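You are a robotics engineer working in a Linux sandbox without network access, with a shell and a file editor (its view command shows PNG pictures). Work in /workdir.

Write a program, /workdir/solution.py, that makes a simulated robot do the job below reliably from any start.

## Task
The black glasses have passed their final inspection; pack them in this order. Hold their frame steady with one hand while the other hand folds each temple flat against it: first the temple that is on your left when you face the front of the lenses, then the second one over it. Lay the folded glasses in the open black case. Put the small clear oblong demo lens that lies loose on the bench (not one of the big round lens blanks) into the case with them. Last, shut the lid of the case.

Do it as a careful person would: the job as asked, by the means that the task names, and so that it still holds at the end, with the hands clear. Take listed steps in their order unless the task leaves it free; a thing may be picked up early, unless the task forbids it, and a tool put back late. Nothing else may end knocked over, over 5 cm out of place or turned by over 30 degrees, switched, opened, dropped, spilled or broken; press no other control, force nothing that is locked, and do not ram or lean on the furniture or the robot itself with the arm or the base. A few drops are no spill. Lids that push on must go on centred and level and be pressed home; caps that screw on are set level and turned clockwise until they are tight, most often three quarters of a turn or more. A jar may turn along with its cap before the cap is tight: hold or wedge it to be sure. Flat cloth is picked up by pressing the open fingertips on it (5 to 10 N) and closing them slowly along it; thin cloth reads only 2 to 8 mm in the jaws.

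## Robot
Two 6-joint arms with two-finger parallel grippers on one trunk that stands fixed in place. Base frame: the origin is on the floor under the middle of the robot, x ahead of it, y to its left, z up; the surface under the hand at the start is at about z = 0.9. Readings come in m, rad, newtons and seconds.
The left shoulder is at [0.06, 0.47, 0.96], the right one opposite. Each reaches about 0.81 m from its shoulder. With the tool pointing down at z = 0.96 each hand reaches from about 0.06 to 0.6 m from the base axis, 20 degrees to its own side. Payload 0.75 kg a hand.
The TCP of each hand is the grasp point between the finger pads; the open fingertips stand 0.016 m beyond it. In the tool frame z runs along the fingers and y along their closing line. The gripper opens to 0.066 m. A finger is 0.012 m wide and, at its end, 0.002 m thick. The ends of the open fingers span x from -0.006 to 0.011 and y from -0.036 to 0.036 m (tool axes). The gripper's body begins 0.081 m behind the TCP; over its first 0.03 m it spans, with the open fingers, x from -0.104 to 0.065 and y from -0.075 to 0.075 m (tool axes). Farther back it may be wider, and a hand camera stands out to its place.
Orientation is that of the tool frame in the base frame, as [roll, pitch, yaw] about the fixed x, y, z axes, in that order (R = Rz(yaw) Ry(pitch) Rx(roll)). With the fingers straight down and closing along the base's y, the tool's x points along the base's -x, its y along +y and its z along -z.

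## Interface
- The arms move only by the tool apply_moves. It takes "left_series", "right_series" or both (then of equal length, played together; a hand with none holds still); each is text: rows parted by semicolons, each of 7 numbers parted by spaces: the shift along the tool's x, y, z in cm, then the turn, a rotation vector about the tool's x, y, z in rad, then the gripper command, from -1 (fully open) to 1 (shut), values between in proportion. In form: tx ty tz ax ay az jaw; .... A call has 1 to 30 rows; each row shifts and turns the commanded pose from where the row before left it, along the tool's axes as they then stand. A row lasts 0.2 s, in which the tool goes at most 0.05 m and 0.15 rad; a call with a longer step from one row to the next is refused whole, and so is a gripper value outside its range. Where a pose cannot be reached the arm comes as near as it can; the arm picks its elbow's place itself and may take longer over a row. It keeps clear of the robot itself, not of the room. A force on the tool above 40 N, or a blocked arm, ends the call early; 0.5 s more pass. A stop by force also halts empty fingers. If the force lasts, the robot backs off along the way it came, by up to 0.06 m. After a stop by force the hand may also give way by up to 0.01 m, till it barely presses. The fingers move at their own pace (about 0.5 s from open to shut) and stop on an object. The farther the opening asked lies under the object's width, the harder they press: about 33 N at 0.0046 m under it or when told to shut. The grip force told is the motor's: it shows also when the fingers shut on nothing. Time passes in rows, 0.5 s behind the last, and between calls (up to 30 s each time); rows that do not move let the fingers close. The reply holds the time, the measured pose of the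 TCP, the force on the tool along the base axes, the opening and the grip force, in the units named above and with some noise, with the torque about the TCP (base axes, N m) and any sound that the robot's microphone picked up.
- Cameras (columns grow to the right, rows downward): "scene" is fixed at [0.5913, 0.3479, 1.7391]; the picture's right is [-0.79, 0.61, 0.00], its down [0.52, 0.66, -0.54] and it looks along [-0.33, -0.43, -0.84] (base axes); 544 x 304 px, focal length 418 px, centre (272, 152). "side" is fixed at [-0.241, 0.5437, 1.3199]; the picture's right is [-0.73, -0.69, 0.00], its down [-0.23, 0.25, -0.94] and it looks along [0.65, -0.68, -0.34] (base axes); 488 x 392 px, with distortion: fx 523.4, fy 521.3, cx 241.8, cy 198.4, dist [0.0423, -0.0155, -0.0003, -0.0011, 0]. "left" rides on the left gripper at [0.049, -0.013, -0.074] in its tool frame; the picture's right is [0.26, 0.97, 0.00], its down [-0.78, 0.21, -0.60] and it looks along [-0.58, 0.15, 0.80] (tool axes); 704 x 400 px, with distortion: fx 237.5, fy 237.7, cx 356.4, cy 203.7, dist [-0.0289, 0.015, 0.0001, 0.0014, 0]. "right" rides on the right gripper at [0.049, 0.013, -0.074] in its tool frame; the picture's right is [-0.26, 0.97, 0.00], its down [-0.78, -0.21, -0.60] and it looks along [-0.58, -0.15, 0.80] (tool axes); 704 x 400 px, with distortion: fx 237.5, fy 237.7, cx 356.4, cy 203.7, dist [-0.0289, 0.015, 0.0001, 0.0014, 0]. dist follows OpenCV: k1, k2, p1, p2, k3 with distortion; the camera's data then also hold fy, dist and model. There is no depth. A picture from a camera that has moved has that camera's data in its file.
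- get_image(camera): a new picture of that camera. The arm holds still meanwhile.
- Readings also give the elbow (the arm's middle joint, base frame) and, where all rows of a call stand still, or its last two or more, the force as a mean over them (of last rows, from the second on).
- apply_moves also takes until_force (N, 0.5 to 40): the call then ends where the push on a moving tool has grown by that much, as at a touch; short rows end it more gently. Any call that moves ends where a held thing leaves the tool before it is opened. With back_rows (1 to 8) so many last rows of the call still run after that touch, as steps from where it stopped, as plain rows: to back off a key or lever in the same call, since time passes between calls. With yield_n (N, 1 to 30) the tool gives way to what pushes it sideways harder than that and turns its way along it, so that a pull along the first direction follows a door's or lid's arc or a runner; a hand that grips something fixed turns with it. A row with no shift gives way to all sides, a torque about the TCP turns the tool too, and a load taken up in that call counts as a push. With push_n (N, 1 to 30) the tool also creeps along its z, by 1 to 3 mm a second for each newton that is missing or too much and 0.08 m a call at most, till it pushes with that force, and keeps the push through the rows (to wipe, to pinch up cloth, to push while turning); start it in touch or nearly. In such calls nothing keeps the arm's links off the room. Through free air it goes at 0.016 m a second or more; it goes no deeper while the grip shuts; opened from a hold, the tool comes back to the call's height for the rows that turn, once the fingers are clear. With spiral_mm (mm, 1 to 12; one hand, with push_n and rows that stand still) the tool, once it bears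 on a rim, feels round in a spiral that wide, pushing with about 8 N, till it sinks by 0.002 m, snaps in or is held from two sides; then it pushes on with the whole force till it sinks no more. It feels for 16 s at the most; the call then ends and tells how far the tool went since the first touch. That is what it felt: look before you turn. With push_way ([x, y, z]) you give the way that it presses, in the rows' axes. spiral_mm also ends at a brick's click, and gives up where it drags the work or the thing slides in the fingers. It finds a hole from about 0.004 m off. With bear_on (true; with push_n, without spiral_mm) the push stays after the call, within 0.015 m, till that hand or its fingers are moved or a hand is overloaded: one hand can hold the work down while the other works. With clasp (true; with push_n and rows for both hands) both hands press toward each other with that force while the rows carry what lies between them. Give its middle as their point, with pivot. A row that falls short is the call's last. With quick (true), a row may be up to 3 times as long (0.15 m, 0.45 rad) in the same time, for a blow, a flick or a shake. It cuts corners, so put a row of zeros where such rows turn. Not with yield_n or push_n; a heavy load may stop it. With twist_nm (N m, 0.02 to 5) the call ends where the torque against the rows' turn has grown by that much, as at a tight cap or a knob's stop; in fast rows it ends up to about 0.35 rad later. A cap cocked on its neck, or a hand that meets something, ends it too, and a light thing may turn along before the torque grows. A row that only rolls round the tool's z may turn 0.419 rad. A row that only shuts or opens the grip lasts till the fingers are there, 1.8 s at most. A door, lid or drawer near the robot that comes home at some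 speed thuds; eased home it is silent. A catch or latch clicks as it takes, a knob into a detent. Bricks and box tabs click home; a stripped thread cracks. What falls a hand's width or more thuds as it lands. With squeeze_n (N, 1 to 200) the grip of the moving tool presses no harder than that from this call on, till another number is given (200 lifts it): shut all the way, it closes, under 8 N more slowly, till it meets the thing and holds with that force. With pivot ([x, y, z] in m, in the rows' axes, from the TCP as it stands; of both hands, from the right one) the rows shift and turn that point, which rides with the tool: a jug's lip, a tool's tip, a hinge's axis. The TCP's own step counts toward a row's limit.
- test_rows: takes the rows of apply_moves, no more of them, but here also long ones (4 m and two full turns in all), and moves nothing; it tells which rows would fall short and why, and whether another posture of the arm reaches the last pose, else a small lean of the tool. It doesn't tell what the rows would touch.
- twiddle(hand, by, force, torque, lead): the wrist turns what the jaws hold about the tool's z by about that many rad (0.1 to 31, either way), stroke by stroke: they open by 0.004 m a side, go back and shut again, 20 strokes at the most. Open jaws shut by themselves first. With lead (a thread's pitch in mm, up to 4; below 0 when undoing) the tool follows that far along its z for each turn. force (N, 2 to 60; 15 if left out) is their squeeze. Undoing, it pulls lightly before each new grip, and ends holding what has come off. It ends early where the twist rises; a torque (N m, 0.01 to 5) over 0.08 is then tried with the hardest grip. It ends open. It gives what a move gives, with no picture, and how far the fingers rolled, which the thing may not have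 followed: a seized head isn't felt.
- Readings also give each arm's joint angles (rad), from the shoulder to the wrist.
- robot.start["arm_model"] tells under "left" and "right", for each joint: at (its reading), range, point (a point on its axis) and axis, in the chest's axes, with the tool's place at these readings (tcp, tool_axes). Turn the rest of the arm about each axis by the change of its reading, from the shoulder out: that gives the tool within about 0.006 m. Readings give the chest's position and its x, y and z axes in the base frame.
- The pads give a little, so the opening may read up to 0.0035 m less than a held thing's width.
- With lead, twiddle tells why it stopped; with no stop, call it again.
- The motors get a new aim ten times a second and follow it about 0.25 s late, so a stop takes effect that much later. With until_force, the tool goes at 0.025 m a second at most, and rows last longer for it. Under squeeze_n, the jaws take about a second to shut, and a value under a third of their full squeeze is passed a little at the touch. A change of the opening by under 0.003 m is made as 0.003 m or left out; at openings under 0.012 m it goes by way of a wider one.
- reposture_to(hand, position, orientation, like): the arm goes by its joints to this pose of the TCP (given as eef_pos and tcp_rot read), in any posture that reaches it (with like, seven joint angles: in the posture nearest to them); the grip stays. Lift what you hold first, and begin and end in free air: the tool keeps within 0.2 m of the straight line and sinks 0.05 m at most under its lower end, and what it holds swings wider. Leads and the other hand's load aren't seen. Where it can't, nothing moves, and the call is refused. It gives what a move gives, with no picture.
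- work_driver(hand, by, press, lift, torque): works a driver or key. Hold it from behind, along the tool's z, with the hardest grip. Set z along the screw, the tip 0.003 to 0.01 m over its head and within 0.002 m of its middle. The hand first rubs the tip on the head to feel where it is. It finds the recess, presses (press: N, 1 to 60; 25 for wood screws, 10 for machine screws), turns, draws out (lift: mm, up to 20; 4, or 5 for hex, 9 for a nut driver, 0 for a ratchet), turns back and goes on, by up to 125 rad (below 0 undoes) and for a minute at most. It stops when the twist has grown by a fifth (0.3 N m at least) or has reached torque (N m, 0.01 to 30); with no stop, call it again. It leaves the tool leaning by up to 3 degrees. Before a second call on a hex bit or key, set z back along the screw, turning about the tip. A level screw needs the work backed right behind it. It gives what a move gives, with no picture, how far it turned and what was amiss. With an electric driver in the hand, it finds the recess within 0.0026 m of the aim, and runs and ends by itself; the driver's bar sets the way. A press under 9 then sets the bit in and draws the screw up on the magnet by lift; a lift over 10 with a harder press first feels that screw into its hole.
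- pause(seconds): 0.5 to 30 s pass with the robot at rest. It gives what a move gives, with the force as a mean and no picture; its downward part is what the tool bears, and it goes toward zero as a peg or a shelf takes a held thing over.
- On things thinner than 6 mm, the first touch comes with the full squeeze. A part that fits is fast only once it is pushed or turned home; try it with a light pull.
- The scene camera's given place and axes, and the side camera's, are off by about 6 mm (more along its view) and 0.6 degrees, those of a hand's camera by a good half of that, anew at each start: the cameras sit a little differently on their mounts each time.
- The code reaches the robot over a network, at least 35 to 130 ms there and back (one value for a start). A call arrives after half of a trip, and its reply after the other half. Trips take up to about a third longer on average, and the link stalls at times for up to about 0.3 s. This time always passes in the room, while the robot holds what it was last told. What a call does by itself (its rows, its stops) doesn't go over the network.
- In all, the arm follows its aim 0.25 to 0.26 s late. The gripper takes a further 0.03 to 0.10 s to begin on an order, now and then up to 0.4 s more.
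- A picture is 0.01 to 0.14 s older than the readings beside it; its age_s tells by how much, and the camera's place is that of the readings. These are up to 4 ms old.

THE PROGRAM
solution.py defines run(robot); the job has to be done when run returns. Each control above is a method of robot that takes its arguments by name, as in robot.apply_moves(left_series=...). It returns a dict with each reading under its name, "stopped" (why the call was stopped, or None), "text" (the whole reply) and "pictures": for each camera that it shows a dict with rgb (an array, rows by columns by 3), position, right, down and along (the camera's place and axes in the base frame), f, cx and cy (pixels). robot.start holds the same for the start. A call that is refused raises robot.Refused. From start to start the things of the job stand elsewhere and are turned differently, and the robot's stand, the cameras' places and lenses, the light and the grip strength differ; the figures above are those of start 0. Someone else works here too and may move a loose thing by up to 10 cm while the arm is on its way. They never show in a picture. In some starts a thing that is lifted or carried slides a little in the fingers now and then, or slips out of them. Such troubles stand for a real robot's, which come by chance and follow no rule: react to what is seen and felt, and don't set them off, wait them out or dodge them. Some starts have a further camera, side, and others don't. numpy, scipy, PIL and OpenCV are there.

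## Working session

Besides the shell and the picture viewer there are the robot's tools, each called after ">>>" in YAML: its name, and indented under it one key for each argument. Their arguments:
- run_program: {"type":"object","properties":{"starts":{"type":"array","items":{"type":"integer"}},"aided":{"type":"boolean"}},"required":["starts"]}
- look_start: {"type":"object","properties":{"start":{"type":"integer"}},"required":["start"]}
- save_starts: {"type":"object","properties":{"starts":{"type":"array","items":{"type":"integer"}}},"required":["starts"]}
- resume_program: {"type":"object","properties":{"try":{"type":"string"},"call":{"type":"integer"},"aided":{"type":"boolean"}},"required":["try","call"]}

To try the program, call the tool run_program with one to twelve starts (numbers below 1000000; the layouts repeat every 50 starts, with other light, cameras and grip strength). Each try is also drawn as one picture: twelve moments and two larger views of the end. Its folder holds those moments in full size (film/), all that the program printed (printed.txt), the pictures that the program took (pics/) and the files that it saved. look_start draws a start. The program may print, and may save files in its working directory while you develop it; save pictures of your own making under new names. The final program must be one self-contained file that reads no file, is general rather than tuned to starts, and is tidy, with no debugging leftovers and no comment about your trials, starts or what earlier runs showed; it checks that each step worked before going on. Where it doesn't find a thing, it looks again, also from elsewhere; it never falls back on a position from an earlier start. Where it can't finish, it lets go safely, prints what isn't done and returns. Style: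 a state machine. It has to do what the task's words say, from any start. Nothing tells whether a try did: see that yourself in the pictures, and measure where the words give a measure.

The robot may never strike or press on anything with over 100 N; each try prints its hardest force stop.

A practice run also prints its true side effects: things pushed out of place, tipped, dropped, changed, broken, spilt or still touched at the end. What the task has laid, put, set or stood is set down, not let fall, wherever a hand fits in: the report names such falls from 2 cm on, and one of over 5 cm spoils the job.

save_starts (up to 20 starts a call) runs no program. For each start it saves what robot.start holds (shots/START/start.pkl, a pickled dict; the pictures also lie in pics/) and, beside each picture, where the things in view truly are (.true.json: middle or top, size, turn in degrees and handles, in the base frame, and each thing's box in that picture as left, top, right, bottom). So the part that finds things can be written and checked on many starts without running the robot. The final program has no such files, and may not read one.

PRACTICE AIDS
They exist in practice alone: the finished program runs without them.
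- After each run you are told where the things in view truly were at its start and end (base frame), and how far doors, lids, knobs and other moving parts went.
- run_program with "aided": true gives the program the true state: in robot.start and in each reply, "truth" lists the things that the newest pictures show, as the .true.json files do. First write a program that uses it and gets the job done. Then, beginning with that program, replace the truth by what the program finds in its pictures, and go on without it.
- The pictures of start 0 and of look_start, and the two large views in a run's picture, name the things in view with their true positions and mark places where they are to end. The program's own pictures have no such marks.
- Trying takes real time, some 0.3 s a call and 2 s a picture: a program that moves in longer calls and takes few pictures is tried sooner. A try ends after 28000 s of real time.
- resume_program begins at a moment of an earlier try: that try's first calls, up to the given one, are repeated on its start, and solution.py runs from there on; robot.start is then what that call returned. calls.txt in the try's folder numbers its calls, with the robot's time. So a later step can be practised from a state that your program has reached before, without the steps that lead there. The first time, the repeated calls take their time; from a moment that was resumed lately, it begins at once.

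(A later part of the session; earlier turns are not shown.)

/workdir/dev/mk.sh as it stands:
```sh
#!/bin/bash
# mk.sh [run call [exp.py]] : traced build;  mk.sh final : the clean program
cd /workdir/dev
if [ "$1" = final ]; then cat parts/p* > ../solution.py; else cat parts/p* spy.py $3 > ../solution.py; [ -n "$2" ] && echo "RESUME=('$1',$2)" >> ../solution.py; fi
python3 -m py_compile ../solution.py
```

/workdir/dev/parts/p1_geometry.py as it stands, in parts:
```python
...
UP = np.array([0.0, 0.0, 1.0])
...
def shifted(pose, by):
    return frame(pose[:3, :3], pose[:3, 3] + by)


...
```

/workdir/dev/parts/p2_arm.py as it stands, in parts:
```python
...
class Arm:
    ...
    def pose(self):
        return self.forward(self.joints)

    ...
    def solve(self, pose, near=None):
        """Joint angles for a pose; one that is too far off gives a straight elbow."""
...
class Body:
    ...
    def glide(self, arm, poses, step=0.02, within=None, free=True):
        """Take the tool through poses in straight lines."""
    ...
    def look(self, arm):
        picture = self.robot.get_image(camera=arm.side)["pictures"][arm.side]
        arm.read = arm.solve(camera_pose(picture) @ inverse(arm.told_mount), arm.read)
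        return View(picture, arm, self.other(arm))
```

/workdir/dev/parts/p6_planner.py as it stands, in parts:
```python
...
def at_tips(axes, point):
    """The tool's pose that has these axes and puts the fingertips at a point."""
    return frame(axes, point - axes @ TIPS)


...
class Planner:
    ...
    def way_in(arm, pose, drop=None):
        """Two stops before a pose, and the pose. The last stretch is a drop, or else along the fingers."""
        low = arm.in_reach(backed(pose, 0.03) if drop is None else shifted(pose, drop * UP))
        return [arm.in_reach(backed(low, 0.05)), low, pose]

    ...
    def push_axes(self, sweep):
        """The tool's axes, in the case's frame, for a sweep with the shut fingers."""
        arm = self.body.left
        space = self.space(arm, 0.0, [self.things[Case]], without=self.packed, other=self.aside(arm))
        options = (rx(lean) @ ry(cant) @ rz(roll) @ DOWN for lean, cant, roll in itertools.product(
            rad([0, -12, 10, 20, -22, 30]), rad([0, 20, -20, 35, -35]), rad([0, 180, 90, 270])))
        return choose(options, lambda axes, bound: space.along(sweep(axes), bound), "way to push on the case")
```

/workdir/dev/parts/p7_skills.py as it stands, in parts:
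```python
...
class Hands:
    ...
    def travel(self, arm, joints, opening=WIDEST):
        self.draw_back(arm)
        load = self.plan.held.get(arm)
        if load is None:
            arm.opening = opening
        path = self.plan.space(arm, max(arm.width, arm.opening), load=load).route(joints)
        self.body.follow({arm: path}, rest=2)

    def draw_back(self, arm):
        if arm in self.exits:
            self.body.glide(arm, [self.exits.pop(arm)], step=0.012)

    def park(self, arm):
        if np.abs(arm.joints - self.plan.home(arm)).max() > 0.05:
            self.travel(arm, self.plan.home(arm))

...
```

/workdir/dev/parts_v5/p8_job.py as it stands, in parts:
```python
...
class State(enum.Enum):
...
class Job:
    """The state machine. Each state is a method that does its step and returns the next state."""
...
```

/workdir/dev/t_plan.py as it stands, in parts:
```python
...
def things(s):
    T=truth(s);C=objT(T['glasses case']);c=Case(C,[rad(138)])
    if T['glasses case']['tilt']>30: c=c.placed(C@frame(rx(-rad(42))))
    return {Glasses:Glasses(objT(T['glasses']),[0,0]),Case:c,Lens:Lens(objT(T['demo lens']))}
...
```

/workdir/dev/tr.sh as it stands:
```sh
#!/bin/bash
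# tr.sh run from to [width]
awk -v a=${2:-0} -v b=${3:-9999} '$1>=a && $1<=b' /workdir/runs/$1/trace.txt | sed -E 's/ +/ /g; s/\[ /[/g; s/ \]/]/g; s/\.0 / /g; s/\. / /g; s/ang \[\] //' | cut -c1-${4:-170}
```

>>> run_program:
  starts: [86,80,81,82,83,84,85,87,88,89]
  aided: true

```text
start 86: the program ran to its end; ended at 393 s after 221 calls; force stops 0; side effects: case was pushed out of place; picture: runs/032_start86/film.png
truly, at the start (base frame, m): glasses middle [0.366, -0.08, 0.918], turned -93.0 degrees; left temple middle [0.441, -0.014, 0.907], turned to 0.0 degrees (shut 0.0, open 89.0); right temple middle [0.433, -0.154, 0.907], turned to 0.0 degrees (shut 0.0, open 89.0); black glasses case top [0.543, 0.217, 0.924], turned -44.0 degrees; demo lens middle [0.403, -0.339, 0.902], turned 156.0 degrees; glasses case middle [0.549, 0.224, 0.932], turned -44.0 degrees; black case lid middle [0.603, 0.279, 0.905], turned to 138.0 degrees (shut 0.0, open 138.0)
truly, at the end (base frame, m): glasses middle [0.521, 0.191, 0.921], turned -42.0 degrees; left temple middle [0.527, 0.2, 0.91], turned to 89.0 degrees (shut 0.0, open 89.0); right temple middle [0.533, 0.2, 0.91], turned to 85.2 degrees (shut 0.0, open 89.0); demo lens middle [0.539, 0.21, 0.911], turned -41.0 degrees; glasses case middle [0.527, 0.197, 0.915], turned -42.0 degrees; black case lid middle [0.527, 0.197, 0.944], turned to 0.2 degrees (shut 0.0, open 138.0); lens cloth middle [0.462, -0.625, 0.901], its own corners [[0.45, -0.551, 0.903], [0.398, -0.665, 0.902], [0.473, -0.697, 0.903], [0.523, -0.584, 0.9]], 97% lying open; order card middle [0.641, -0.517, 1.148], turned -89.0 degrees; paper towel middle [0.567, 0.591, 0.902], its own corners [[0.483,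 0.703, 0.904], [0.474, 0.485, 0.901], [0.65, 0.477, 0.9], [0.66, 0.696, 0.9]], 100% lying open
truly, parts that move: left temple turns from 0 (shut) to 89 (open) degrees: 0 at the start, 0 to 89 on the way, 89 at the end; right temple turns from 0 (shut) to 89 (open) degrees: 0 at the start, 0 to 85.2 on the way, 85.2 at the end; black case lid turns from 0 (shut) to 138 (open) degrees: 138 at the start, 0.2 to 138 on the way, 0.2 at the end; spray button slides from 0 (shut) to 5 (open) mm: -0 at the start, -0 to -0 on the way, -0 at the end; pliers handle turns from 0 (shut) to 30 (open) degrees: 0 at the start, 0 to 0 on the way, 0 at the end; edger window slides from 0 (shut) to 200 (open) mm: -0 at the start, -0 to -0 on the way, -0 at the end
TAKE_GLASSES: lost track of the glasses: seen elsewhere
The glasses and the lens are packed.

start 80: the program ran to its end; ended at 301 s after 172 calls; force stops 0; side effects: none; picture: runs/032_start80/film.png
truly, at the start (base frame, m): glasses middle [0.345, -0.105, 0.918], turned -82.0 degrees; left temple middle [0.406, -0.026, 0.907], turned to 0.0 degrees (shut 0.0, open 89.0); right temple middle [0.425, -0.164, 0.907], turned to 0.0 degrees (shut 0.0, open 89.0); black glasses case top [0.382, 0.2, 0.903], turned -135.0 degrees; demo lens middle [0.391, -0.239, 0.902], turned -14.0 degrees; glasses case middle [0.383, 0.199, 0.915], turned -135.0 degrees; black case lid middle [0.437, 0.146, 0.946], turned to 138.0 degrees (shut 0.0, open 138.0); spray button middle [0.57, 0.014, 0.982], slid to -0.0 (shut 0.0, open 0.005); lens envelope middle [0.547, -0.17, 0.9], turned -91.0 degrees; lens envelope middle [0.548, -0.078, 0.9], turned -92.0 degrees; lens spray middle [0.57, 0.014, 0.938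], turned -90.0 degrees; lid middle [0.656, -0.05, 1.037], turned -82.0 degrees; rinse bottle middle [0.656, -0.05, 0.97], turned -82.0 degrees; precision screwdriver middle [0.609, -0.028, 0.904], turned -29.0 degrees
truly, at the end (base frame, m): glasses middle [0.372, 0.207, 0.921], turned -136.0 degrees; left temple middle [0.381, 0.2, 0.91], turned to 89.0 degrees (shut 0.0, open 89.0); right temple middle [0.381, 0.194, 0.91], turned to 85.2 degrees (shut 0.0, open 89.0); black glasses case top [0.378, 0.201, 0.903], turned -136.0 degrees; demo lens middle [0.389, 0.186, 0.911], turned 46.0 degrees; glasses case middle [0.379, 0.2, 0.915], turned -136.0 degrees; black case lid middle [0.379, 0.2, 0.944], turned to 0.2 degrees (shut 0.0, open 138.0); paper towel middle [0.467, 0.541, 0.902], its own corners [[0.383, 0.653, 0.904], [0.374, 0.435, 0.901], [0.55, 0.427, 0.9], [0.56, 0.646, 0.9]], 100% lying open; lens cloth middle [0.362, -0.675, 0.901], its own corners [[0.35, -0.601, 0.903], [0.298, -0.715, 0.902], [0.373, -0.747, 0.903], [0.423, -0.634, 0.9]], 97% lying open; lens envelope middle [0.547, -0.17, 0.9], turned -91.0 degrees; backing strip middle [0.634, -0.296, 0.9], turned -94.0 degrees; pliers handle middle [0.639, -0.295, 0.905], turned to 0.0 degrees (shut 0.0, open 30.0); edger window middle [0.621, 0.547, 1.207], slid to -0.0 (shut 0.0, open 0.2); pliers middle [0.633, -0.272, 0.905], turned -106.0 degrees
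truly, parts that move: left temple turns from 0 (shut) to 89 (open) degrees: 0 at the start, 0 to 89 on the way, 89 at the end; right temple turns from 0 (shut) to 89 (open) degrees: 0 at the start, 0 to 85.2 on the way, 85.2 at the end; black case lid turns from 0 (shut) to 138 (open) degrees: 138 at the start, 0.2 to 138 on the way, 0.2 at the end; spray button slides from 0 (shut) to 5 (open) mm: -0 at the start, -0 to -0 on the way, -0 at the end; pliers handle turns from 0 (shut) to 30 (open) degrees: 0 at the start, 0 to 0 on the way, 0 at the end; edger window slides from 0 (shut) to 200 (open) mm: -0 at the start, -0 to -0 on the way, -0 at the end
The glasses and the lens are packed.

start 81: the program ran to its end; ended at 362 s after 208 calls; force stops 0; side effects: none; picture: runs/032_start81/film.png
truly, at the start (base frame, m): glasses middle [0.259, -0.039, 0.918], turned -91.0 degrees; left temple middle [0.332, 0.029, 0.907], turned to 0.0 degrees (shut 0.0, open 89.0); right temple middle [0.329, -0.11, 0.907], turned to 0.0 degrees (shut 0.0, open 89.0); black glasses case top [0.316, 0.201, 0.903], turned 103.0 degrees; demo lens middle [0.299, -0.251, 0.902], turned -53.0 degrees; glasses case middle [0.314, 0.201, 0.915], turned 103.0 degrees; black case lid middle [0.241, 0.184, 0.946], turned to 138.0 degrees (shut 0.0, open 138.0); order card middle [0.541, -0.467, 1.148], turned -89.0 degrees; lens cloth middle [0.362, -0.575, 0.901], its own corners [[0.35, -0.501, 0.903], [0.298, -0.615, 0.902], [0.373, -0.647, 0.903], [0.423, -0.534, 0.9]], 97% lying open; used lens block middle [0.434, -0.605, 0.904], turned -90.0 degrees; spray button middle [0.57, 0.114, 0.982], slid to -0.0 (shut 0.0, open 0.005); lens spray middle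 [0.57, 0.114, 0.938], turned -90.0 degrees; lens envelope middle [0.548, 0.022, 0.9], turned -92.0 degrees; lid middle [0.656, 0.05, 1.037], turned -82.0 degrees; precision screwdriver middle [0.609, 0.072, 0.904], turned -29.0 degrees; rinse bottle middle [0.656, 0.05, 0.97], turned -82.0 degrees
truly, at the end (base frame, m): glasses middle [0.328, 0.207, 0.921], turned 102.0 degrees; left temple middle [0.318, 0.203, 0.91], turned to 89.0 degrees (shut 0.0, open 89.0); right temple middle [0.313, 0.206, 0.91], turned to 85.2 degrees (shut 0.0, open 89.0); black glasses case top [0.322, 0.201, 0.903], turned 102.0 degrees; demo lens middle [0.304, 0.199, 0.911], turned 103.0 degrees; glasses case middle [0.32, 0.201, 0.915], turned 102.0 degrees; black case lid middle [0.321, 0.201, 0.944], turned to 0.2 degrees (shut 0.0, open 138.0); lens cloth middle [0.362, -0.575, 0.901], its own corners [[0.35, -0.501, 0.903], [0.298, -0.615, 0.902], [0.373, -0.647, 0.903], [0.423, -0.534, 0.9]], 97% lying open; order card middle [0.541, -0.467, 1.148], turned -89.0 degrees; used lens block middle [0.434, -0.605, 0.904], turned -90.0 degrees; paper towel middle [0.467, 0.641, 0.902], its own corners [[0.383, 0.753, 0.904], [0.374, 0.535, 0.901], [0.55, 0.527, 0.9], [0.56, 0.746, 0.9]], 100% lying open; spray button middle [0.57, 0.114, 0.982], slid to -0.0 (shut 0.0, open 0.005); lens spray middle [0.57, 0.114, 0.938], turned -90.0 degrees
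truly, parts that move: left temple turns from 0 (shut) to 89 (open) degrees: 0 at the start, 0 to 89 on the way, 89 at the end; right temple turns from 0 (shut) to 89 (open) degrees: 0 at the start, 0 to 85.2 on the way, 85.2 at the end; black case lid turns from 0 (shut) to 138 (open) degrees: 138 at the start, 0.2 to 138 on the way, 0.2 at the end; spray button slides from 0 (shut) to 5 (open) mm: -0 at the start, -0 to -0 on the way, -0 at the end; pliers handle turns from 0 (shut) to 30 (open) degrees: 0 at the start, 0 to 0 on the way, 0 at the end
TAKE_LENS: the grip has missed: the fingers stopped 36 mm apart
The glasses and the lens are packed.

start 82: the program ran to its end; ended at 531 s after 314 calls; force stops 0; side effects: none; picture: runs/032_start82/film.png
truly, at the start (base frame, m): glasses middle [0.369, -0.051, 0.918], turned -51.0 degrees; left temple middle [0.38, 0.048, 0.907], turned to 0.0 degrees (shut 0.0, open 89.0); right temple middle [0.468, -0.061, 0.907], turned to 0.0 degrees (shut 0.0, open 89.0); black glasses case top [0.5, 0.125, 0.903], turned -47.0 degrees; demo lens middle [0.423, -0.192, 0.902], turned -34.0 degrees; glasses case middle [0.501, 0.126, 0.915], turned -47.0 degrees; black case lid middle [0.557, 0.177, 0.946], turned to 138.0 degrees (shut 0.0, open 138.0); order card middle [0.591, -0.517, 1.148], turned -89.0 degrees; lens cloth middle [0.412, -0.625, 0.901], its own corners [[0.4, -0.551, 0.903], [0.348, -0.665, 0.902], [0.423, -0.697, 0.903], [0.473, -0.584, 0.9]], 97% lying open; used lens block middle [0.484, -0.655, 0.904], turned -90.0 degrees; spray button middle [0.62, 0.064, 0.982], slid to -0.0 (shut 0.0, open 0.005); lens spray middle [0.62, 0.064, 0.938], turned -90.0 degrees
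truly, at the end (base frame, m): glasses middle [0.499, 0.123, 0.921], turned -46.0 degrees; left temple middle [0.505, 0.132, 0.91], turned to 89.0 degrees (shut 0.0, open 89.0); right temple middle [0.511, 0.132, 0.91], turned to 85.2 degrees (shut 0.0, open 89.0); black glasses case top [0.505, 0.127, 0.903], turned -46.0 degrees; demo lens middle [0.519, 0.139, 0.909], turned -47.0 degrees; glasses case middle [0.506, 0.128, 0.915], turned -46.0 degrees; black case lid middle [0.506, 0.128, 0.944], turned to 0.2 degrees (shut 0.0, open 138.0); lens cloth middle [0.412, -0.625, 0.901], its own corners [[0.4, -0.551, 0.903], [0.348, -0.665, 0.902], [0.423, -0.697, 0.903], [0.473, -0.584, 0.9]], 97% lying open; order card middle [0.591, -0.517, 1.148], turned -89.0 degrees; paper towel middle [0.517, 0.591, 0.902], its own corners [[0.433, 0.703, 0.904], [0.424, 0.485, 0.901], [0.6, 0.477, 0.9], [0.61, 0.696, 0.9]], 100% lying open
truly, parts that move: left temple turns from 0 (shut) to 89 (open) degrees: 0 at the start, 0 to 89 on the way, 89 at the end; right temple turns from 0 (shut) to 89 (open) degrees: 0 at the start, 0 to 85.2 on the way, 85.2 at the end; black case lid turns from 0 (shut) to 138 (open) degrees: 138 at the start, 0.2 to 138 on the way, 0.2 at the end; spray button slides from 0 (shut) to 5 (open) mm: -0 at the start, -0 to -0 on the way, -0 at the end; pliers handle turns from 0 (shut) to 30 (open) degrees: 0 at the start, 0 to 0 on the way, 0 at the end; edger window slides from 0 (shut) to 200 (open) mm: -0 at the start, -0 to -0 on the way, -0 at the end
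TAKE_LENS: lost track of the demo lens: seen elsewhere
SET_DOWN: a move was cut short: stopped in row 3 (right hand): the held thing left the tool; the commanded pose is now the measured one
RECOVER: lost track of the demo lens: slipped out of the fingers
STOW_LENS: a move was cut short: stopped in row 15 (left hand): the held thing left the tool; the commanded pose is now the measured one
RECOVER: lost track of the demo lens: slipped out of the fingers
The glasses and the lens are packed.

start 83: the program ran to its end; ended at 374 s after 204 calls; force stops 0; side effects: none; picture: runs/032_start83/film.png
truly, at the start (base frame, m): glasses middle [0.36, -0.115, 0.918], turned -132.0 degrees; left temple middle [0.46, -0.11, 0.907], turned to 0.0 degrees (shut 0.0, open 89.0); right temple middle [0.367, -0.215, 0.907], turned to 0.0 degrees (shut 0.0, open 89.0); black glasses case top [0.428, 0.088, 0.903], turned -86.0 degrees; demo lens middle [0.407, -0.368, 0.902], turned -100.0 degrees; glasses case middle [0.43, 0.088, 0.915], turned -86.0 degrees; black case lid middle [0.505, 0.094, 0.946], turned to 138.0 degrees (shut 0.0, open 138.0); paper towel middle [0.517, 0.54, 0.902], its own corners [[0.433, 0.653, 0.904], [0.424, 0.435, 0.901], [0.601, 0.427, 0.9], [0.61, 0.646, 0.9]], 100% lying open; edger window middle [0.671, 0.547, 1.207], slid to -0.0 (shut 0.0, open 0.2); lens envelope middle [0.597, -0.17, 0.9], turned -92.0 degrees; lens envelope middle [0.598, -0.078, 0.9], turned -92.0 degrees; spray button middle [0.62, 0.014, 0.982], slid to -0.0 (shut 0.0, open 0.005)
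truly, at the end (base frame, m): glasses middle [0.437, 0.093, 0.921], turned 97.0 degrees; left temple middle [0.426, 0.089, 0.91], turned to 88.9 degrees (shut 0.0, open 89.0); right temple middle [0.42, 0.093, 0.91], turned to 84.2 degrees (shut 0.0, open 89.0); black glasses case top [0.421, 0.089, 0.903], turned -85.0 degrees; demo lens middle [0.408, 0.09, 0.911], turned 106.0 degrees; glasses case middle [0.422, 0.089, 0.915], turned -85.0 degrees; black case lid middle [0.422, 0.089, 0.944], turned to 0.2 degrees (shut 0.0, open 138.0); paper towel middle [0.517, 0.54, 0.902], its own corners [[0.433, 0.653, 0.904], [0.424, 0.435, 0.901], [0.601, 0.427, 0.9], [0.61, 0.646, 0.9]], 100% lying open; lens cloth middle [0.412, -0.675, 0.901], its own corners [[0.4, -0.601, 0.903], [0.348, -0.715, 0.902], [0.423, -0.747, 0.903], [0.472, -0.634, 0.9]], 97% lying open
truly, parts that move: left temple turns from 0 (shut) to 89 (open) degrees: 0 at the start, 0 to 89 on the way, 88.9 at the end; right temple turns from 0 (shut) to 89 (open) degrees: 0 at the start, 0 to 85.2 on the way, 84.2 at the end; black case lid turns from 0 (shut) to 138 (open) degrees: 138 at the start, 0.2 to 138 on the way, 0.2 at the end; edger window slides from 0 (shut) to 200 (open) mm: -0 at the start, -0 to -0 on the way, -0 at the end; spray button slides from 0 (shut) to 5 (open) mm: -0 at the start, -0 to -0 on the way, -0 at the end; pliers handle turns from 0 (shut) to 30 (open) degrees: 0 at the start, 0 to 0 on the way, 0 at the end
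The glasses and the lens are packed.

start 84: the program ran to its end; ended at 338 s after 192 calls; force stops 0; side effects: none; picture: runs/032_start84/film.png
truly, at the start (base frame, m): glasses middle [0.375, -0.023, 0.918], turned -72.0 degrees; left temple middle [0.421, 0.066, 0.907], turned to 0.0 degrees (shut 0.0, open 89.0); right temple middle [0.464, -0.067, 0.907], turned to 0.0 degrees (shut 0.0, open 89.0); black glasses case top [0.433, 0.196, 0.903], turned 95.0 degrees; demo lens middle [0.452, -0.152, 0.902], turned -82.0 degrees; glasses case middle [0.431, 0.196, 0.915], turned 95.0 degrees; black case lid middle [0.356, 0.189, 0.946], turned to 138.0 degrees (shut 0.0, open 138.0); lens cloth middle [0.462, -0.575, 0.901], its own corners [[0.45, -0.501, 0.903], [0.398, -0.615, 0.902], [0.473, -0.647, 0.903], [0.523, -0.534, 0.9]], 97% lying open; order card middle [0.641, -0.467, 1.148], turned -89.0 degrees; used lens block middle [0.534, -0.605, 0.904], turned -90.0 degrees; spray button middle [0.67, 0.114, 0.982], slid to -0.0 (shut 0.0, open 0.005)
truly, at the end (base frame, m): glasses middle [0.441, 0.197, 0.921], turned 94.0 degrees; left temple middle [0.431, 0.195, 0.91], turned to 89.0 degrees (shut 0.0, open 89.0); right temple middle [0.426, 0.199, 0.91], turned to 85.1 degrees (shut 0.0, open 89.0); black glasses case top [0.434, 0.196, 0.903], turned 95.0 degrees; demo lens middle [0.416, 0.194, 0.911], turned 93.0 degrees; glasses case middle [0.433, 0.196, 0.915], turned 95.0 degrees; black case lid middle [0.433, 0.196, 0.944], turned to 0.2 degrees (shut 0.0, open 138.0); lens cloth middle [0.462, -0.575, 0.901], its own corners [[0.45, -0.501, 0.903], [0.398, -0.615, 0.902], [0.473, -0.647, 0.903],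 [0.523, -0.534, 0.9]], 97% lying open; order card middle [0.641, -0.467, 1.148], turned -89.0 degrees; used lens block middle [0.534, -0.605, 0.904], turned -90.0 degrees
truly, parts that move: left temple turns from 0 (shut) to 89 (open) degrees: 0 at the start, 0 to 89 on the way, 89 at the end; right temple turns from 0 (shut) to 89 (open) degrees: 0 at the start, 0 to 85.2 on the way, 85.1 at the end; black case lid turns from 0 (shut) to 138 (open) degrees: 138 at the start, 0.2 to 138 on the way, 0.2 at the end; spray button slides from 0 (shut) to 5 (open) mm: -0 at the start, -0 to -0 on the way, -0 at the end; pliers handle turns from 0 (shut) to 30 (open) degrees: 0 at the start, 0 to 0 on the way, 0 at the end
TAKE_LENS: lost track of the demo lens: seen elsewhere
The glasses and the lens are packed.

start 85: the program ran to its end; ended at 321 s after 176 calls; force stops 0; side effects: none; picture: runs/032_start85/film.png
truly, at the start (base frame, m): glasses middle [0.404, -0.049, 0.918], turned -84.0 degrees; left temple middle [0.468, 0.028, 0.907], turned to 0.0 degrees (shut 0.0, open 89.0); right temple middle [0.482, -0.111, 0.907], turned to 0.0 degrees (shut 0.0, open 89.0); black glasses case top [0.379, 0.265, 0.903], turned 9.0 degrees; demo lens middle [0.461, -0.163, 0.902], turned 170.0 degrees; glasses case middle [0.379, 0.267, 0.915], turned 9.0 degrees; black case lid middle [0.367, 0.341, 0.946], turned to 138.0 degrees (shut 0.0, open 138.0); order card middle [0.591, -0.467, 1.148], turned -89.0 degrees; lens cloth middle [0.412, -0.575, 0.901], its own corners [[0.4, -0.501, 0.903], [0.348, -0.615, 0.902], [0.423, -0.647, 0.903], [0.473, -0.534, 0.9]], 97% lying open; used lens block middle [0.484, -0.605, 0.904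], turned -90.0 degrees; spray button middle [0.62, 0.114, 0.982], slid to -0.0 (shut 0.0, open 0.005); lens spray middle [0.62, 0.114, 0.938], turned -90.0 degrees; lens envelope middle [0.598, 0.022, 0.9], turned -92.0 degrees
truly, at the end (base frame, m): glasses middle [0.381, 0.247, 0.921], turned 7.0 degrees; left temple middle [0.377, 0.257, 0.91], turned to 89.0 degrees (shut 0.0, open 89.0); right temple middle [0.381, 0.262, 0.91], turned to 85.2 degrees (shut 0.0, open 89.0); black glasses case top [0.382, 0.258, 0.903], turned 8.0 degrees; demo lens middle [0.377, 0.276, 0.91], turned -169.0 degrees; glasses case middle [0.381, 0.26, 0.915], turned 8.0 degrees; black case lid middle [0.381, 0.259, 0.944], turned to 0.2 degrees (shut 0.0, open 138.0); lens cloth middle [0.412, -0.575, 0.901], its own corners [[0.4, -0.501, 0.903], [0.348, -0.615, 0.902], [0.423, -0.647, 0.903], [0.473, -0.534, 0.9]], 97% lying open; order card middle [0.591, -0.467, 1.148], turned -89.0 degrees; used lens block middle [0.484, -0.605, 0.904], turned -90.0 degrees; paper towel middle [0.517, 0.641, 0.902], its own corners [[0.433, 0.753, 0.904], [0.424, 0.535, 0.901], [0.6, 0.527, 0.9], [0.61, 0.746, 0.9]], 100% lying open
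truly, parts that move: left temple turns from 0 (shut) to 89 (open) degrees: 0 at the start, 0 to 89 on the way, 89 at the end; right temple turns from 0 (shut) to 89 (open) degrees: 0 at the start, 0 to 85.2 on the way, 85.2 at the end; black case lid turns from 0 (shut) to 138 (open) degrees: 138 at the start, 0.2 to 138 on the way, 0.2 at the end; spray button slides from 0 (shut) to 5 (open) mm: -0 at the start, -0 to -0 on the way, -0 at the end; pliers handle turns from 0 (shut) to 30 (open) degrees: 0 at the start, 0 to 0 on the way, 0 at the end; edger window slides from 0 (shut) to 200 (open) mm: -0 at the start, -0 to -0 on the way, -0 at the end
The glasses and the lens are packed.

start 87: the program ran to its end; ended at 300 s after 167 calls; force stops 0; side effects: none; picture: runs/032_start87/film.png
truly, at the start (base frame, m): glasses middle [0.275, -0.036, 0.918], turned -94.0 degrees; left temple middle [0.35, 0.029, 0.907], turned to 0.0 degrees (shut 0.0, open 89.0); right temple middle [0.342, -0.11, 0.907], turned to 0.0 degrees (shut 0.0, open 89.0); black glasses case top [0.394, 0.224, 0.903], turned -174.0 degrees; demo lens middle [0.378, -0.211, 0.902], turned -154.0 degrees; glasses case middle [0.394, 0.222, 0.915], turned -174.0 degrees; black case lid middle [0.402, 0.147, 0.946], turned to 138.0 degrees (shut 0.0, open 138.0); order card middle [0.541, -0.467, 1.148], turned -89.0 degrees; lens cloth middle [0.362, -0.575, 0.901], its own corners [[0.35, -0.501, 0.903], [0.298, -0.615, 0.902], [0.373, -0.647, 0.903], [0.423, -0.534, 0.9]], 97% lying open; used lens block middle [0.434, -0.605, 0.904], turned -90.0 degrees; spray button middle [0.57, 0.114, 0.982], slid to -0.0 (shut 0.0, open 0.005); lens spray middle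 [0.57, 0.114, 0.938], turned -90.0 degrees; lens envelope middle [0.548, 0.022, 0.9], turned -92.0 degrees; lid middle [0.656, 0.05, 1.037], turned -82.0 degrees; precision screwdriver middle [0.609, 0.072, 0.904], turned -29.0 degrees; rinse bottle middle [0.656, 0.05, 0.97], turned -82.0 degrees
truly, at the end (base frame, m): glasses middle [0.394, 0.243, 0.921], turned -177.0 degrees; left temple middle [0.397, 0.233, 0.91], turned to 89.0 degrees (shut 0.0, open 89.0); right temple middle [0.393, 0.228, 0.91], turned to 85.2 degrees (shut 0.0, open 89.0); black glasses case top [0.392, 0.234, 0.903], turned -175.0 degrees; demo lens middle [0.395, 0.215, 0.91], turned -175.0 degrees; glasses case middle [0.393, 0.232, 0.915], turned -175.0 degrees; black case lid middle [0.392, 0.233, 0.944], turned to 0.2 degrees (shut 0.0, open 138.0); lens cloth middle [0.362, -0.575, 0.901], its own corners [[0.35, -0.501, 0.903], [0.298, -0.615, 0.902], [0.373, -0.647, 0.903], [0.423, -0.534, 0.9]], 97% lying open; order card middle [0.541, -0.467, 1.148], turned -89.0 degrees; used lens block middle [0.434, -0.605, 0.904], turned -90.0 degrees; paper towel middle [0.467, 0.641, 0.902], its own corners [[0.383, 0.753, 0.904], [0.374, 0.535, 0.901], [0.55, 0.527, 0.9], [0.56, 0.746, 0.9]], 100% lying open; spray button middle [0.57, 0.114, 0.982], slid to -0.0 (shut 0.0, open 0.005); lens spray middle [0.57, 0.114, 0.938], turned -90.0 degrees
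truly, parts that move: left temple turns from 0 (shut) to 89 (open) degrees: 0 at the start, 0 to 89 on the way, 89 at the end; right temple turns from 0 (shut) to 89 (open) degrees: 0 at the start, 0 to 85.2 on the way, 85.2 at the end; black case lid turns from 0 (shut) to 138 (open) degrees: 138 at the start, 0.2 to 138 on the way, 0.2 at the end; spray button slides from 0 (shut) to 5 (open) mm: -0 at the start, -0 to -0 on the way, -0 at the end; pliers handle turns from 0 (shut) to 30 (open) degrees: 0 at the start, 0 to 0 on the way, 0 at the end
The glasses and the lens are packed.

start 88: the program ran to its end; ended at 418 s after 246 calls; force stops 0; side effects: none; picture: runs/032_start88/film.png
truly, at the start (base frame, m): glasses middle [0.456, -0.127, 0.918], turned -107.0 degrees; left temple middle [0.544, -0.081, 0.907], turned to 0.0 degrees (shut 0.0, open 89.0); right temple middle [0.504, -0.215, 0.907], turned to 0.0 degrees (shut 0.0, open 89.0); black glasses case top [0.556, 0.182, 0.903], turned -163.0 degrees; demo lens middle [0.517, -0.291, 0.902], turned -158.0 degrees; glasses case middle [0.557, 0.18, 0.915], turned -163.0 degrees; black case lid middle [0.579, 0.108, 0.946], turned to 138.0 degrees (shut 0.0, open 138.0); paper towel middle [0.567, 0.54, 0.902], its own corners [[0.483, 0.653, 0.904], [0.474, 0.435, 0.901], [0.651, 0.427, 0.9], [0.66, 0.646, 0.9]], 100% lying open; edger window middle [0.721, 0.547, 1.207], slid to -0.0 (shut 0.0, open 0.2)
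truly, at the end (base frame, m): glasses middle [0.552, 0.169, 0.921], turned 17.0 degrees; left temple middle [0.548, 0.179, 0.91], turned to 89.0 degrees (shut 0.0, open 89.0); right temple middle [0.55, 0.184, 0.91], turned to 85.2 degrees (shut 0.0, open 89.0); black glasses case top [0.553, 0.184, 0.903], turned -162.0 degrees; demo lens middle [0.549, 0.197, 0.911], turned -161.0 degrees; glasses case middle [0.554, 0.183, 0.915], turned -162.0 degrees; black case lid middle [0.554, 0.183, 0.944], turned to 0.2 degrees (shut 0.0, open 138.0); paper towel middle [0.567, 0.54, 0.902], its own corners [[0.483, 0.653, 0.904], [0.474, 0.435, 0.901], [0.651, 0.427, 0.9], [0.66, 0.646, 0.9]], 100% lying open; lens cloth middle [0.462, -0.675, 0.901], its own corners [[0.45, -0.601, 0.903], [0.398, -0.715, 0.902], [0.473, -0.747, 0.903], [0.522, -0.634, 0.9]], 97% lying open
truly, parts that move: left temple turns from 0 (shut) to 89 (open) degrees: 0 at the start, 0 to 89 on the way, 89 at the end; right temple turns from 0 (shut) to 89 (open) degrees: 0 at the start, 0 to 85.2 on the way, 85.2 at the end; black case lid turns from 0 (shut) to 138 (open) degrees: 138 at the start, 0.2 to 138 on the way, 0.2 at the end; edger window slides from 0 (shut) to 200 (open) mm: -0 at the start, -0 to -0 on the way, -0 at the end; spray button slides from 0 (shut) to 5 (open) mm: -0 at the start, -0 to -0 on the way, -0 at the end; pliers handle turns from 0 (shut) to 30 (open) degrees: 0 at the start, 0 to 0 on the way, 0 at the end
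TAKE_LENS: lost track of the demo lens: seen elsewhere
TAKE_LENS: lost track of the demo lens: slipped out of the fingers
The glasses and the lens are packed.

start 89: the program ran to its end; ended at 368 s after 219 calls; force stops 0; side effects: none; picture: runs/032_start89/film.png
truly, at the start (base frame, m): glasses middle [0.377, -0.067, 0.918], turned -140.0 degrees; left temple middle [0.476, -0.076, 0.907], turned to 0.0 degrees (shut 0.0, open 89.0); right temple middle [0.37, -0.167, 0.907], turned to 0.0 degrees (shut 0.0, open 89.0); black glasses case top [0.456, 0.245, 0.903], turned -42.0 degrees; demo lens middle [0.424, -0.185, 0.902], turned -1.0 degrees; glasses case middle [0.457, 0.246, 0.915], turned -42.0 degrees; black case lid middle [0.507, 0.303, 0.946], turned to 138.0 degrees (shut 0.0, open 138.0); spray button middle [0.62, 0.064, 0.982], slid to -0.0 (shut 0.0, open 0.005); lens envelope middle [0.597, -0.12, 0.9], turned -92.0 degrees; lens spray middle [0.62, 0.064, 0.938], turned -90.0 degrees; lens envelope middle [0.598, -0.028, 0.9], turned -92.0 degrees
truly, at the end (base frame, m): glasses middle [0.449, 0.23, 0.921], turned -44.0 degrees; left temple middle [0.455, 0.239, 0.91], turned to 89.0 degrees (shut 0.0, open 89.0); right temple middle [0.461, 0.239, 0.91], turned to 85.1 degrees (shut 0.0, open 89.0); black glasses case top [0.455, 0.237, 0.903], turned -42.0 degrees; demo lens middle [0.467, 0.251, 0.911], turned 139.0 degrees; glasses case middle [0.456, 0.239, 0.915], turned -42.0 degrees; black case lid middle [0.455, 0.238, 0.944], turned to 0.2 degrees (shut 0.0, open 138.0); lens cloth middle [0.412, -0.625, 0.901], its own corners [[0.4, -0.551, 0.903], [0.348, -0.665, 0.902], [0.423, -0.697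, 0.903], [0.472, -0.584, 0.9]], 97% lying open; order card middle [0.591, -0.517, 1.148], turned -89.0 degrees; paper towel middle [0.517, 0.59, 0.902], its own corners [[0.433, 0.703, 0.904], [0.424, 0.485, 0.901], [0.601, 0.477, 0.9], [0.61, 0.696, 0.9]], 100% lying open
truly, parts that move: left temple turns from 0 (shut) to 89 (open) degrees: 0 at the start, 0 to 89 on the way, 89 at the end; right temple turns from 0 (shut) to 89 (open) degrees: 0 at the start, 0 to 85.2 on the way, 85.1 at the end; black case lid turns from 0 (shut) to 138 (open) degrees: 138 at the start, 0.2 to 138 on the way, 0.2 at the end; spray button slides from 0 (shut) to 5 (open) mm: -0 at the start, -0 to -0 on the way, -0 at the end; pliers handle turns from 0 (shut) to 30 (open) degrees: 0 at the start, 0 to 0 on the way, 0 at the end; edger window slides from 0 (shut) to 200 (open) mm: -0 at the start, -0 to -0 on the way, -0 at the end
The glasses and the lens are packed.
```

```bash
cd /workdir/dev; grep -v "track\|load\|temple G\|sight" /workdir/runs/032_start86/trace.txt | sed -E 's/ +/ /g' | cut -c1-190 | head -50; cat > x_back.py <<'E'
def _exp(job):
    h,p,b=job.hands,job.plan,job.body;arm=b.left
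    h.draw_back(arm);case=p.things[Case]
    def sweep(axes):
        poses=[case.pose@at_tips(axes,np.array([0,y,.002])) for y in np.linspace(-.055,-.04+.042,8)]
        return p.way_in(arm,poses[0],.05)+poses
    axes=p.push_axes(sweep);W=sweep(axes)
    h.travel(arm,arm.solve(W[0]),0.0);b.glide(arm,W[1:3],step=.01,within=.002);b.glide(arm,W[3:],step=.006,free=False)
    b.glide(arm,[W[-3],shifted(W[-3],.05*UP)]);b.look(arm);h.park(arm)
    return State.DONE
Job.recover=_exp
E
ls /workdir/runs/032_start86/state_* | xargs -n1 basename | tr '\n' ' '
```

```text
 0 0 SURVEY cpu 0 | sses [366 -80 918] y-93.0 t0 l 0.0 r 0.0 lens [ 403 -339 902] y156.0 t0 case [549 224 932] y-44.0 t42 b 138.0
 24 21 found Case [554.1 224.5 931.8] rot [-42.1 -0.4 -44.3] ang [138.3] sup 0.50/776
 24 21 found Glasses [362.3 -77.7 919.8] rot [ -0.6 -0.1 -93.2] ang [-0.8 0.2] sup 0.66/1821
 24 21 found Lens [ 398.3 -336.7 906.1] rot [ 0.2 -0.5 -23.7] ang [] sup 0.72/372
 24 21 edge 0.33
 24 21 RIGHT_CASE cpu 22 | sses [366 -80 918] y-93.0 t0 l 0.0 r 0.0 lens [ 403 -339 902] y156.0 t0 case [549 224 932] y-44.0 t42 b 138.0
 45 83 lid Case [543.8 210.6 913.7] rot [ -0.1 0.1 -41.2] ang [138.1] sup 0.67/480
 45 83 TAKE_GLASSES cpu 24 | sses [366 -80 918] y-93.0 t0 l 0.0 r 0.0 lens [ 403 -339 902] y156.0 t0 case [537 209 915] y-41.0 t0 b 138.0
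 45 83 errand left lean 24 
 51 95 lose Glasses [372.4 -79.2 918.3] rot [ -0.2 0.2 -93.2] ang [-0.5 0.2] sup 0.73/91 seen elsewhere
 51 95 RECOVER cpu 26 | sses [366 -80 918] y-93.0 t0 l 0.0 r 0.0 lens [ 403 -339 902] y156.0 t0 case [537 209 915] y-41.0 t0 b 138.0
 58 112 found Glasses [363.6 -77.3 918.8] rot [ 0.3 -0.2 -93.3] ang [-0.2 -0.3] sup 0.75/573
 58 112 TAKE_GLASSES cpu 26 | sses [366 -80 918] y-93.0 t0 l 0.0 r 0.0 lens [ 403 -339 902] y156.0 t0 case [537 209 915] y-41.0 t0 b 138.0
 58 112 errand left lean 12 
 75 136 grasp left 0.0072
 77 137 FOLD_FIRST cpu 27 | sses [368 -74 951] y-94.0 t4 l 0.2 r 0.0 lens [ 403 -339 902] y156.0 t0 case [537 209 915] y-41.0 t0 b 138.0
 90 161 FOLD_SECOND cpu 31 | sses [386 60 950] y155.0 t37 l 88.6 r 0.0 lens [ 403 -339 902] y156.0 t0 case [537 209 915] y-41.0 t0 b 138.0
 105 193 STOW_GLASSES cpu 36 | sses [387 61 947] y155.0 t37 l 89.0 r 85.2 lens [ 403 -339 902] y156.0 t0 case [537 209 915] y-41.0 t0 b 138.0
 126 237 packed Glasses [-2.2 -6.3 7.5] rot [ 1.5 0.8 -1.1] ang [89.4 84.8] 0.66
 126 237 TAKE_LENS cpu 38 | sses [531 203 921] y-42.0 t0 l 89.0 r 85.2 lens [ 403 -339 902] y156.0 t0 case [537 209 915] y-41.0 t0 b 138.0
 126 237 errand right lean 10 Lens [410. -0. 902.5] rot [0. 0. 0.] ang [] sup 0.00/0
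 138 263 grasp right 0.0312
 140 264 SET_DOWN cpu 40 | sses [531 203 921] y-42.0 t0 l 89.0 r 85.2 lens [ 400 -338 932] y156.0 t0 case [537 209 915] y-41.0 t0 b 138.0
 151 277 TAKE_LENS cpu 40 | sses [531 203 921] y-42.0 t0 l 89.0 r 85.2 lens [415 -3 902] y179.0 t0 case [537 209 915] y-41.0 t0 b 138.0
 151 277 errand left lean 10 
 166 302 grasp left 0.0513
 168 303 STOW_LENS cpu 40 | sses [531 203 921] y-42.0 t0 l 89.0 r 85.2 lens [408 -1 929] y179.0 t4 case [537 209 915] y-41.0 t0 b 138.0
 188 330 packed Glasses [-0.2 -6.8 5.9] rot [-0.8 0.4 -0.9] ang [89.2 85.3] 0.62
 188 330 packed Lens [ 0.9 16.1 -5.2] rot [ 22.1 0.8 -179.1] ang [] 0.70
 188 330 RAISE_LID cpu 41 | sses [531 203 921] y-42.0 t0 l 89.0 r 85.2 lens [549 221 911] y-41.0 t21 case [537 209 915] y-41.0 t0 b 138.0
 188 330 lidgrip goal 76 shift 0.000 phi 45 cant 36
 197 341 grasp left 0.0114
 207 364 lid Case [533.9 198.5 914.2] rot [ -0.5 0.1 -41.5] ang [84.3] sup 0.60/444
 207 364 SHUT_LID cpu 43 | sses [521 192 921] y-42.0 t0 l 89.0 r 85.2 lens [539 210 911] y-41.0 t21 case [527 198 915] y-41.0 t0 b 82.9
 213 377 heard: click
 220 386 lid Case [531.8 197.9 914.2] rot [ 0.3 0.4 -41.6] ang [0.] sup 0.00/0
 220 386 FINISH cpu 45 | sses [521 191 921] y-42.0 t0 l 89.0 r 85.2 lens [539 210 911] y-41.0 t21 case [527 197 915] y-42.0 t0 b 0.2
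 221 393 PRINT The glasses and the lens are packed.
 221 393 END real 406 s, cpu 45 s | sses [521 191 921] y-42.0 t0 l 89.0 r 85.2 lens [539 210 911] y-41.0 t21 case [527 197 915] y-42.0 t0 b 0.2
state_0.pkl state_105.pkl state_126.pkl state_140.pkl state_151.pkl state_168.pkl state_188.pkl state_207.pkl state_220.pkl state_24.pkl state_45.pkl state_51.pkl state_58.pkl state_77.pkl state_90.pkl 
```

```bash
cd /workdir/dev; ./mk.sh 032_start86 220 x_back.py
```

```text
(no output)
```

>>> resume_program:
  try: "032_start86"
  call: 220
  aided: true

```text
start 86: the program ran to its end; ended at 404 s after 7 calls; force stops 0; side effects: case was pushed out of place; picture: runs/033_start86/film.png
truly, at the start (base frame, m): glasses middle [0.366, -0.08, 0.918], turned -93.0 degrees; left temple middle [0.441, -0.014, 0.907], turned to 0.0 degrees (shut 0.0, open 89.0); right temple middle [0.433, -0.154, 0.907], turned to 0.0 degrees (shut 0.0, open 89.0); black glasses case top [0.543, 0.217, 0.924], turned -44.0 degrees; demo lens middle [0.403, -0.339, 0.902], turned 156.0 degrees; glasses case middle [0.549, 0.224, 0.932], turned -44.0 degrees; black case lid middle [0.603, 0.279, 0.905], turned to 138.0 degrees (shut 0.0, open 138.0)
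truly, at the end (base frame, m): glasses middle [0.553, 0.225, 0.921], turned -42.0 degrees; left temple middle [0.559, 0.235, 0.91], turned to 89.0 degrees (shut 0.0, open 89.0); right temple middle [0.565, 0.235, 0.91], turned to 85.2 degrees (shut 0.0, open 89.0); black glasses case top [0.559, 0.231, 0.903], turned -41.0 degrees; demo lens middle [0.571, 0.245, 0.911], turned -41.0 degrees; glasses case middle [0.56, 0.232, 0.915], turned -41.0 degrees; black case lid middle [0.559, 0.232, 0.944], turned to -0.0 degrees (shut 0.0, open 138.0); lens cloth middle [0.462, -0.625, 0.901], its own corners [[0.45, -0.551, 0.903], [0.398, -0.665, 0.902], [0.473, -0.697, 0.903], [0.523, -0.584, 0.9]], 97% lying open; order card middle [0.641, -0.517, 1.148], turned -89.0 degrees; paper towel middle [0.567, 0.591, 0.902], its own corners [[0.483, 0.703, 0.904], [0.474, 0.485, 0.901], [0.65, 0.477, 0.9], [0.66, 0.696, 0.9]], 100% lying open
truly, parts that move: left temple turns from 0 (shut) to 89 (open) degrees: 0 at the start, 0 to 89 on the way, 89 at the end; right temple turns from 0 (shut) to 89 (open) degrees: 0 at the start, 0 to 85.2 on the way, 85.2 at the end; black case lid turns from 0 (shut) to 138 (open) degrees: 138 at the start, -0 to 138 on the way, -0 at the end; spray button slides from 0 (shut) to 5 (open) mm: -0 at the start, -0 to -0 on the way, -0 at the end; pliers handle turns from 0 (shut) to 30 (open) degrees: 0 at the start, 0 to 0 on the way, 0 at the end; edger window slides from 0 (shut) to 200 (open) mm: -0 at the start, -0 to -0 on the way, -0 at the end
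```

```bash
cd /workdir/dev; python3 t_grips.py 031 | awk '{w=$(NF-3); if (w<29 || (w>32 && w<49) || $NF>3 || $NF<-3) print}'; echo; for s in 81 88; do grep -n "PRINT" /workdir/runs/032_start$s/trace.txt | cut -c1-140; done; ./tr.sh 032_start88 0 400 170 | grep -B12 -A3 "PRINT TAKE_LENS: lost track of the demo lens: slipped"; ./tr.sh 032_start81 0 400 170 | grep -B5 -A3 "PRINT TAKE"; ./tr.sh 032_start86 45 58 170
```

```text
38:  99  190 PRINT TAKE_LENS: the grip has missed: the fingers stopped 36 mm apart
78: 208  362 PRINT The glasses and the lens are packed.
47: 110  194 PRINT TAKE_LENS: lost track of the demo lens: seen elsewhere
66: 151  258 PRINT TAKE_LENS: lost track of the demo lens: slipped out of the fingers
103: 246  418 PRINT The glasses and the lens are packed.
 128 224 grasp right 0.0510
 130 225 load Lens [-4.9 0 13.5] rot [-160 0 -90.] sup 0.73/66 w 0.0510 err [-1 -1 -0.] tilt 0/1
 130 225 SET_DOWN cpu 40 | sses [555 168 921] y17 t0 l 89 r 85.2 lens [457 -263 928] y-158 t0 case [557 180 915] y-163 t0 b 138.0
 132 228 load Lens [-4.9 0 13.5] rot [-160 0 -90.] sup 0.68/66 w 0.0509 err [1 -1 0.] tilt 2/2
 134 229 load Lens [-4.9 0 13.5] rot [-160 0 -90.] sup 0.66/66 w 0.0509 err [1 -0 -0.] tilt 0/0
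 139 236 track Lens [419.4 2.1 902.2] rot [-0.4 0.2 -159.3] sup 0.84/80 newest 0.84/80
 139 236 TAKE_LENS cpu 40 | sses [555 168 921] y17 t0 l 89 r 85.2 lens [418 3 902] y-159 t0 case [557 180 915] y-163 t0 b 138.0
 139 236 errand left lean 10 
 142 244 track Lens [415 3.1 903.7] rot [-0.5 0.1 -159.5] sup 0.92/80 newest 0.92/80
 144 246 track Lens [415.2 3.1 903.9] rot [-0.5 0.1 -159.5] sup 0.93/160 newest 0.89/80
 149 256 grasp left 0.0493
 151 258 lose Lens [411.7 7.3 936.4] rot [-0.3 0.2 -158.4] sup 0.00/0 slipped out of the fingers
 151 258 PRINT TAKE_LENS: lost track of the demo lens: slipped out of the fingers
 151 258 RECOVER cpu 40 | sses [555 168 921] y17 t0 l 89 r 85.2 lens [424 -9 902] y-158 t0 case [557 180 915] y-163 t0 b 138.0
 157 267 found Lens [420.6 -9.8 905.5] rot [0.2 -0.3 21.4] sup 0.81/240
 157 267 TAKE_LENS cpu 40 | sses [555 168 921] y17 t0 l 89 r 85.2 lens [424 -9 902] y-158 t0 case [557 180 915] y-163 t0 b 138.0
 83 162 packed Glasses [4.3 -8.3 7.3] rot [0.1 -0.3 -0.5] ang [88.6 84.7] 0.77
 83 162 TAKE_LENS cpu 34 | sses [323 207 921] y102 t0 l 89 r 85.2 lens [299 -251 902] y-53 t0 case [314 201 915] y103 t0 b 138.0
 83 162 errand right lean 0 Lens [330 -0 902.5] rot [0 0 120.] sup 0.00/0
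 86 172 track Lens [296 -250.3 902.1] rot [-0.2 0.1 126.5] sup 0.91/80 newest 0.91/80
 88 173 track Lens [296.1 -250.2 901.8] rot [-0.2 -0.2 126.7] sup 0.93/160 newest 0.90/80
 99 190 PRINT TAKE_LENS: the grip has missed: the fingers stopped 36 mm apart
 99 190 RECOVER cpu 36 | sses [323 207 921] y102 t0 l 89 r 85.2 lens [299 -253 902] y-53 t0 case [314 201 915] y103 t0 b 138.0
 100 192 TAKE_LENS cpu 36 | sses [323 207 921] y102 t0 l 89 r 85.2 lens [299 -253 902] y-53 t0 case [314 201 915] y103 t0 b 138.0
 100 192 errand right lean 0 Lens [330 -0 902.5] rot [0 0 120.] sup 0.00/0
 45 83 lid Case [543.8 210.6 913.7] rot [-0.1 0.1 -41.2] ang [138.1] sup 0.67/480
 45 83 TAKE_GLASSES cpu 24 | sses [366 -80 918] y-93 t0 l 0 r 0 lens [403 -339 902] y156 t0 case [537 209 915] y-41 t0 b 138.0
 45 83 errand left lean 24 
 47 92 track Glasses [359.7 -79.8 919.5] rot [-0.5 -0.2 -91.7] ang [-0.7 0.2] sup 0.43/90 newest 0.43/90
 51 95 lose Glasses [372.4 -79.2 918.3] rot [-0.2 0.2 -93.2] ang [-0.5 0.2] sup 0.73/91 seen elsewhere
 51 95 PRINT TAKE_GLASSES: lost track of the glasses: seen elsewhere
 51 95 RECOVER cpu 26 | sses [366 -80 918] y-93 t0 l 0 r 0 lens [403 -339 902] y156 t0 case [537 209 915] y-41 t0 b 138.0
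 58 112 found Glasses [363.6 -77.3 918.8] rot [0.3 -0.2 -93.3] ang [-0.2 -0.3] sup 0.75/573
 58 112 TAKE_GLASSES cpu 26 | sses [366 -80 918] y-93 t0 l 0 r 0 lens [403 -339 902] y156 t0 case [537 209 915] y-41 t0 b 138.0
 58 112 errand left lean 12 
```

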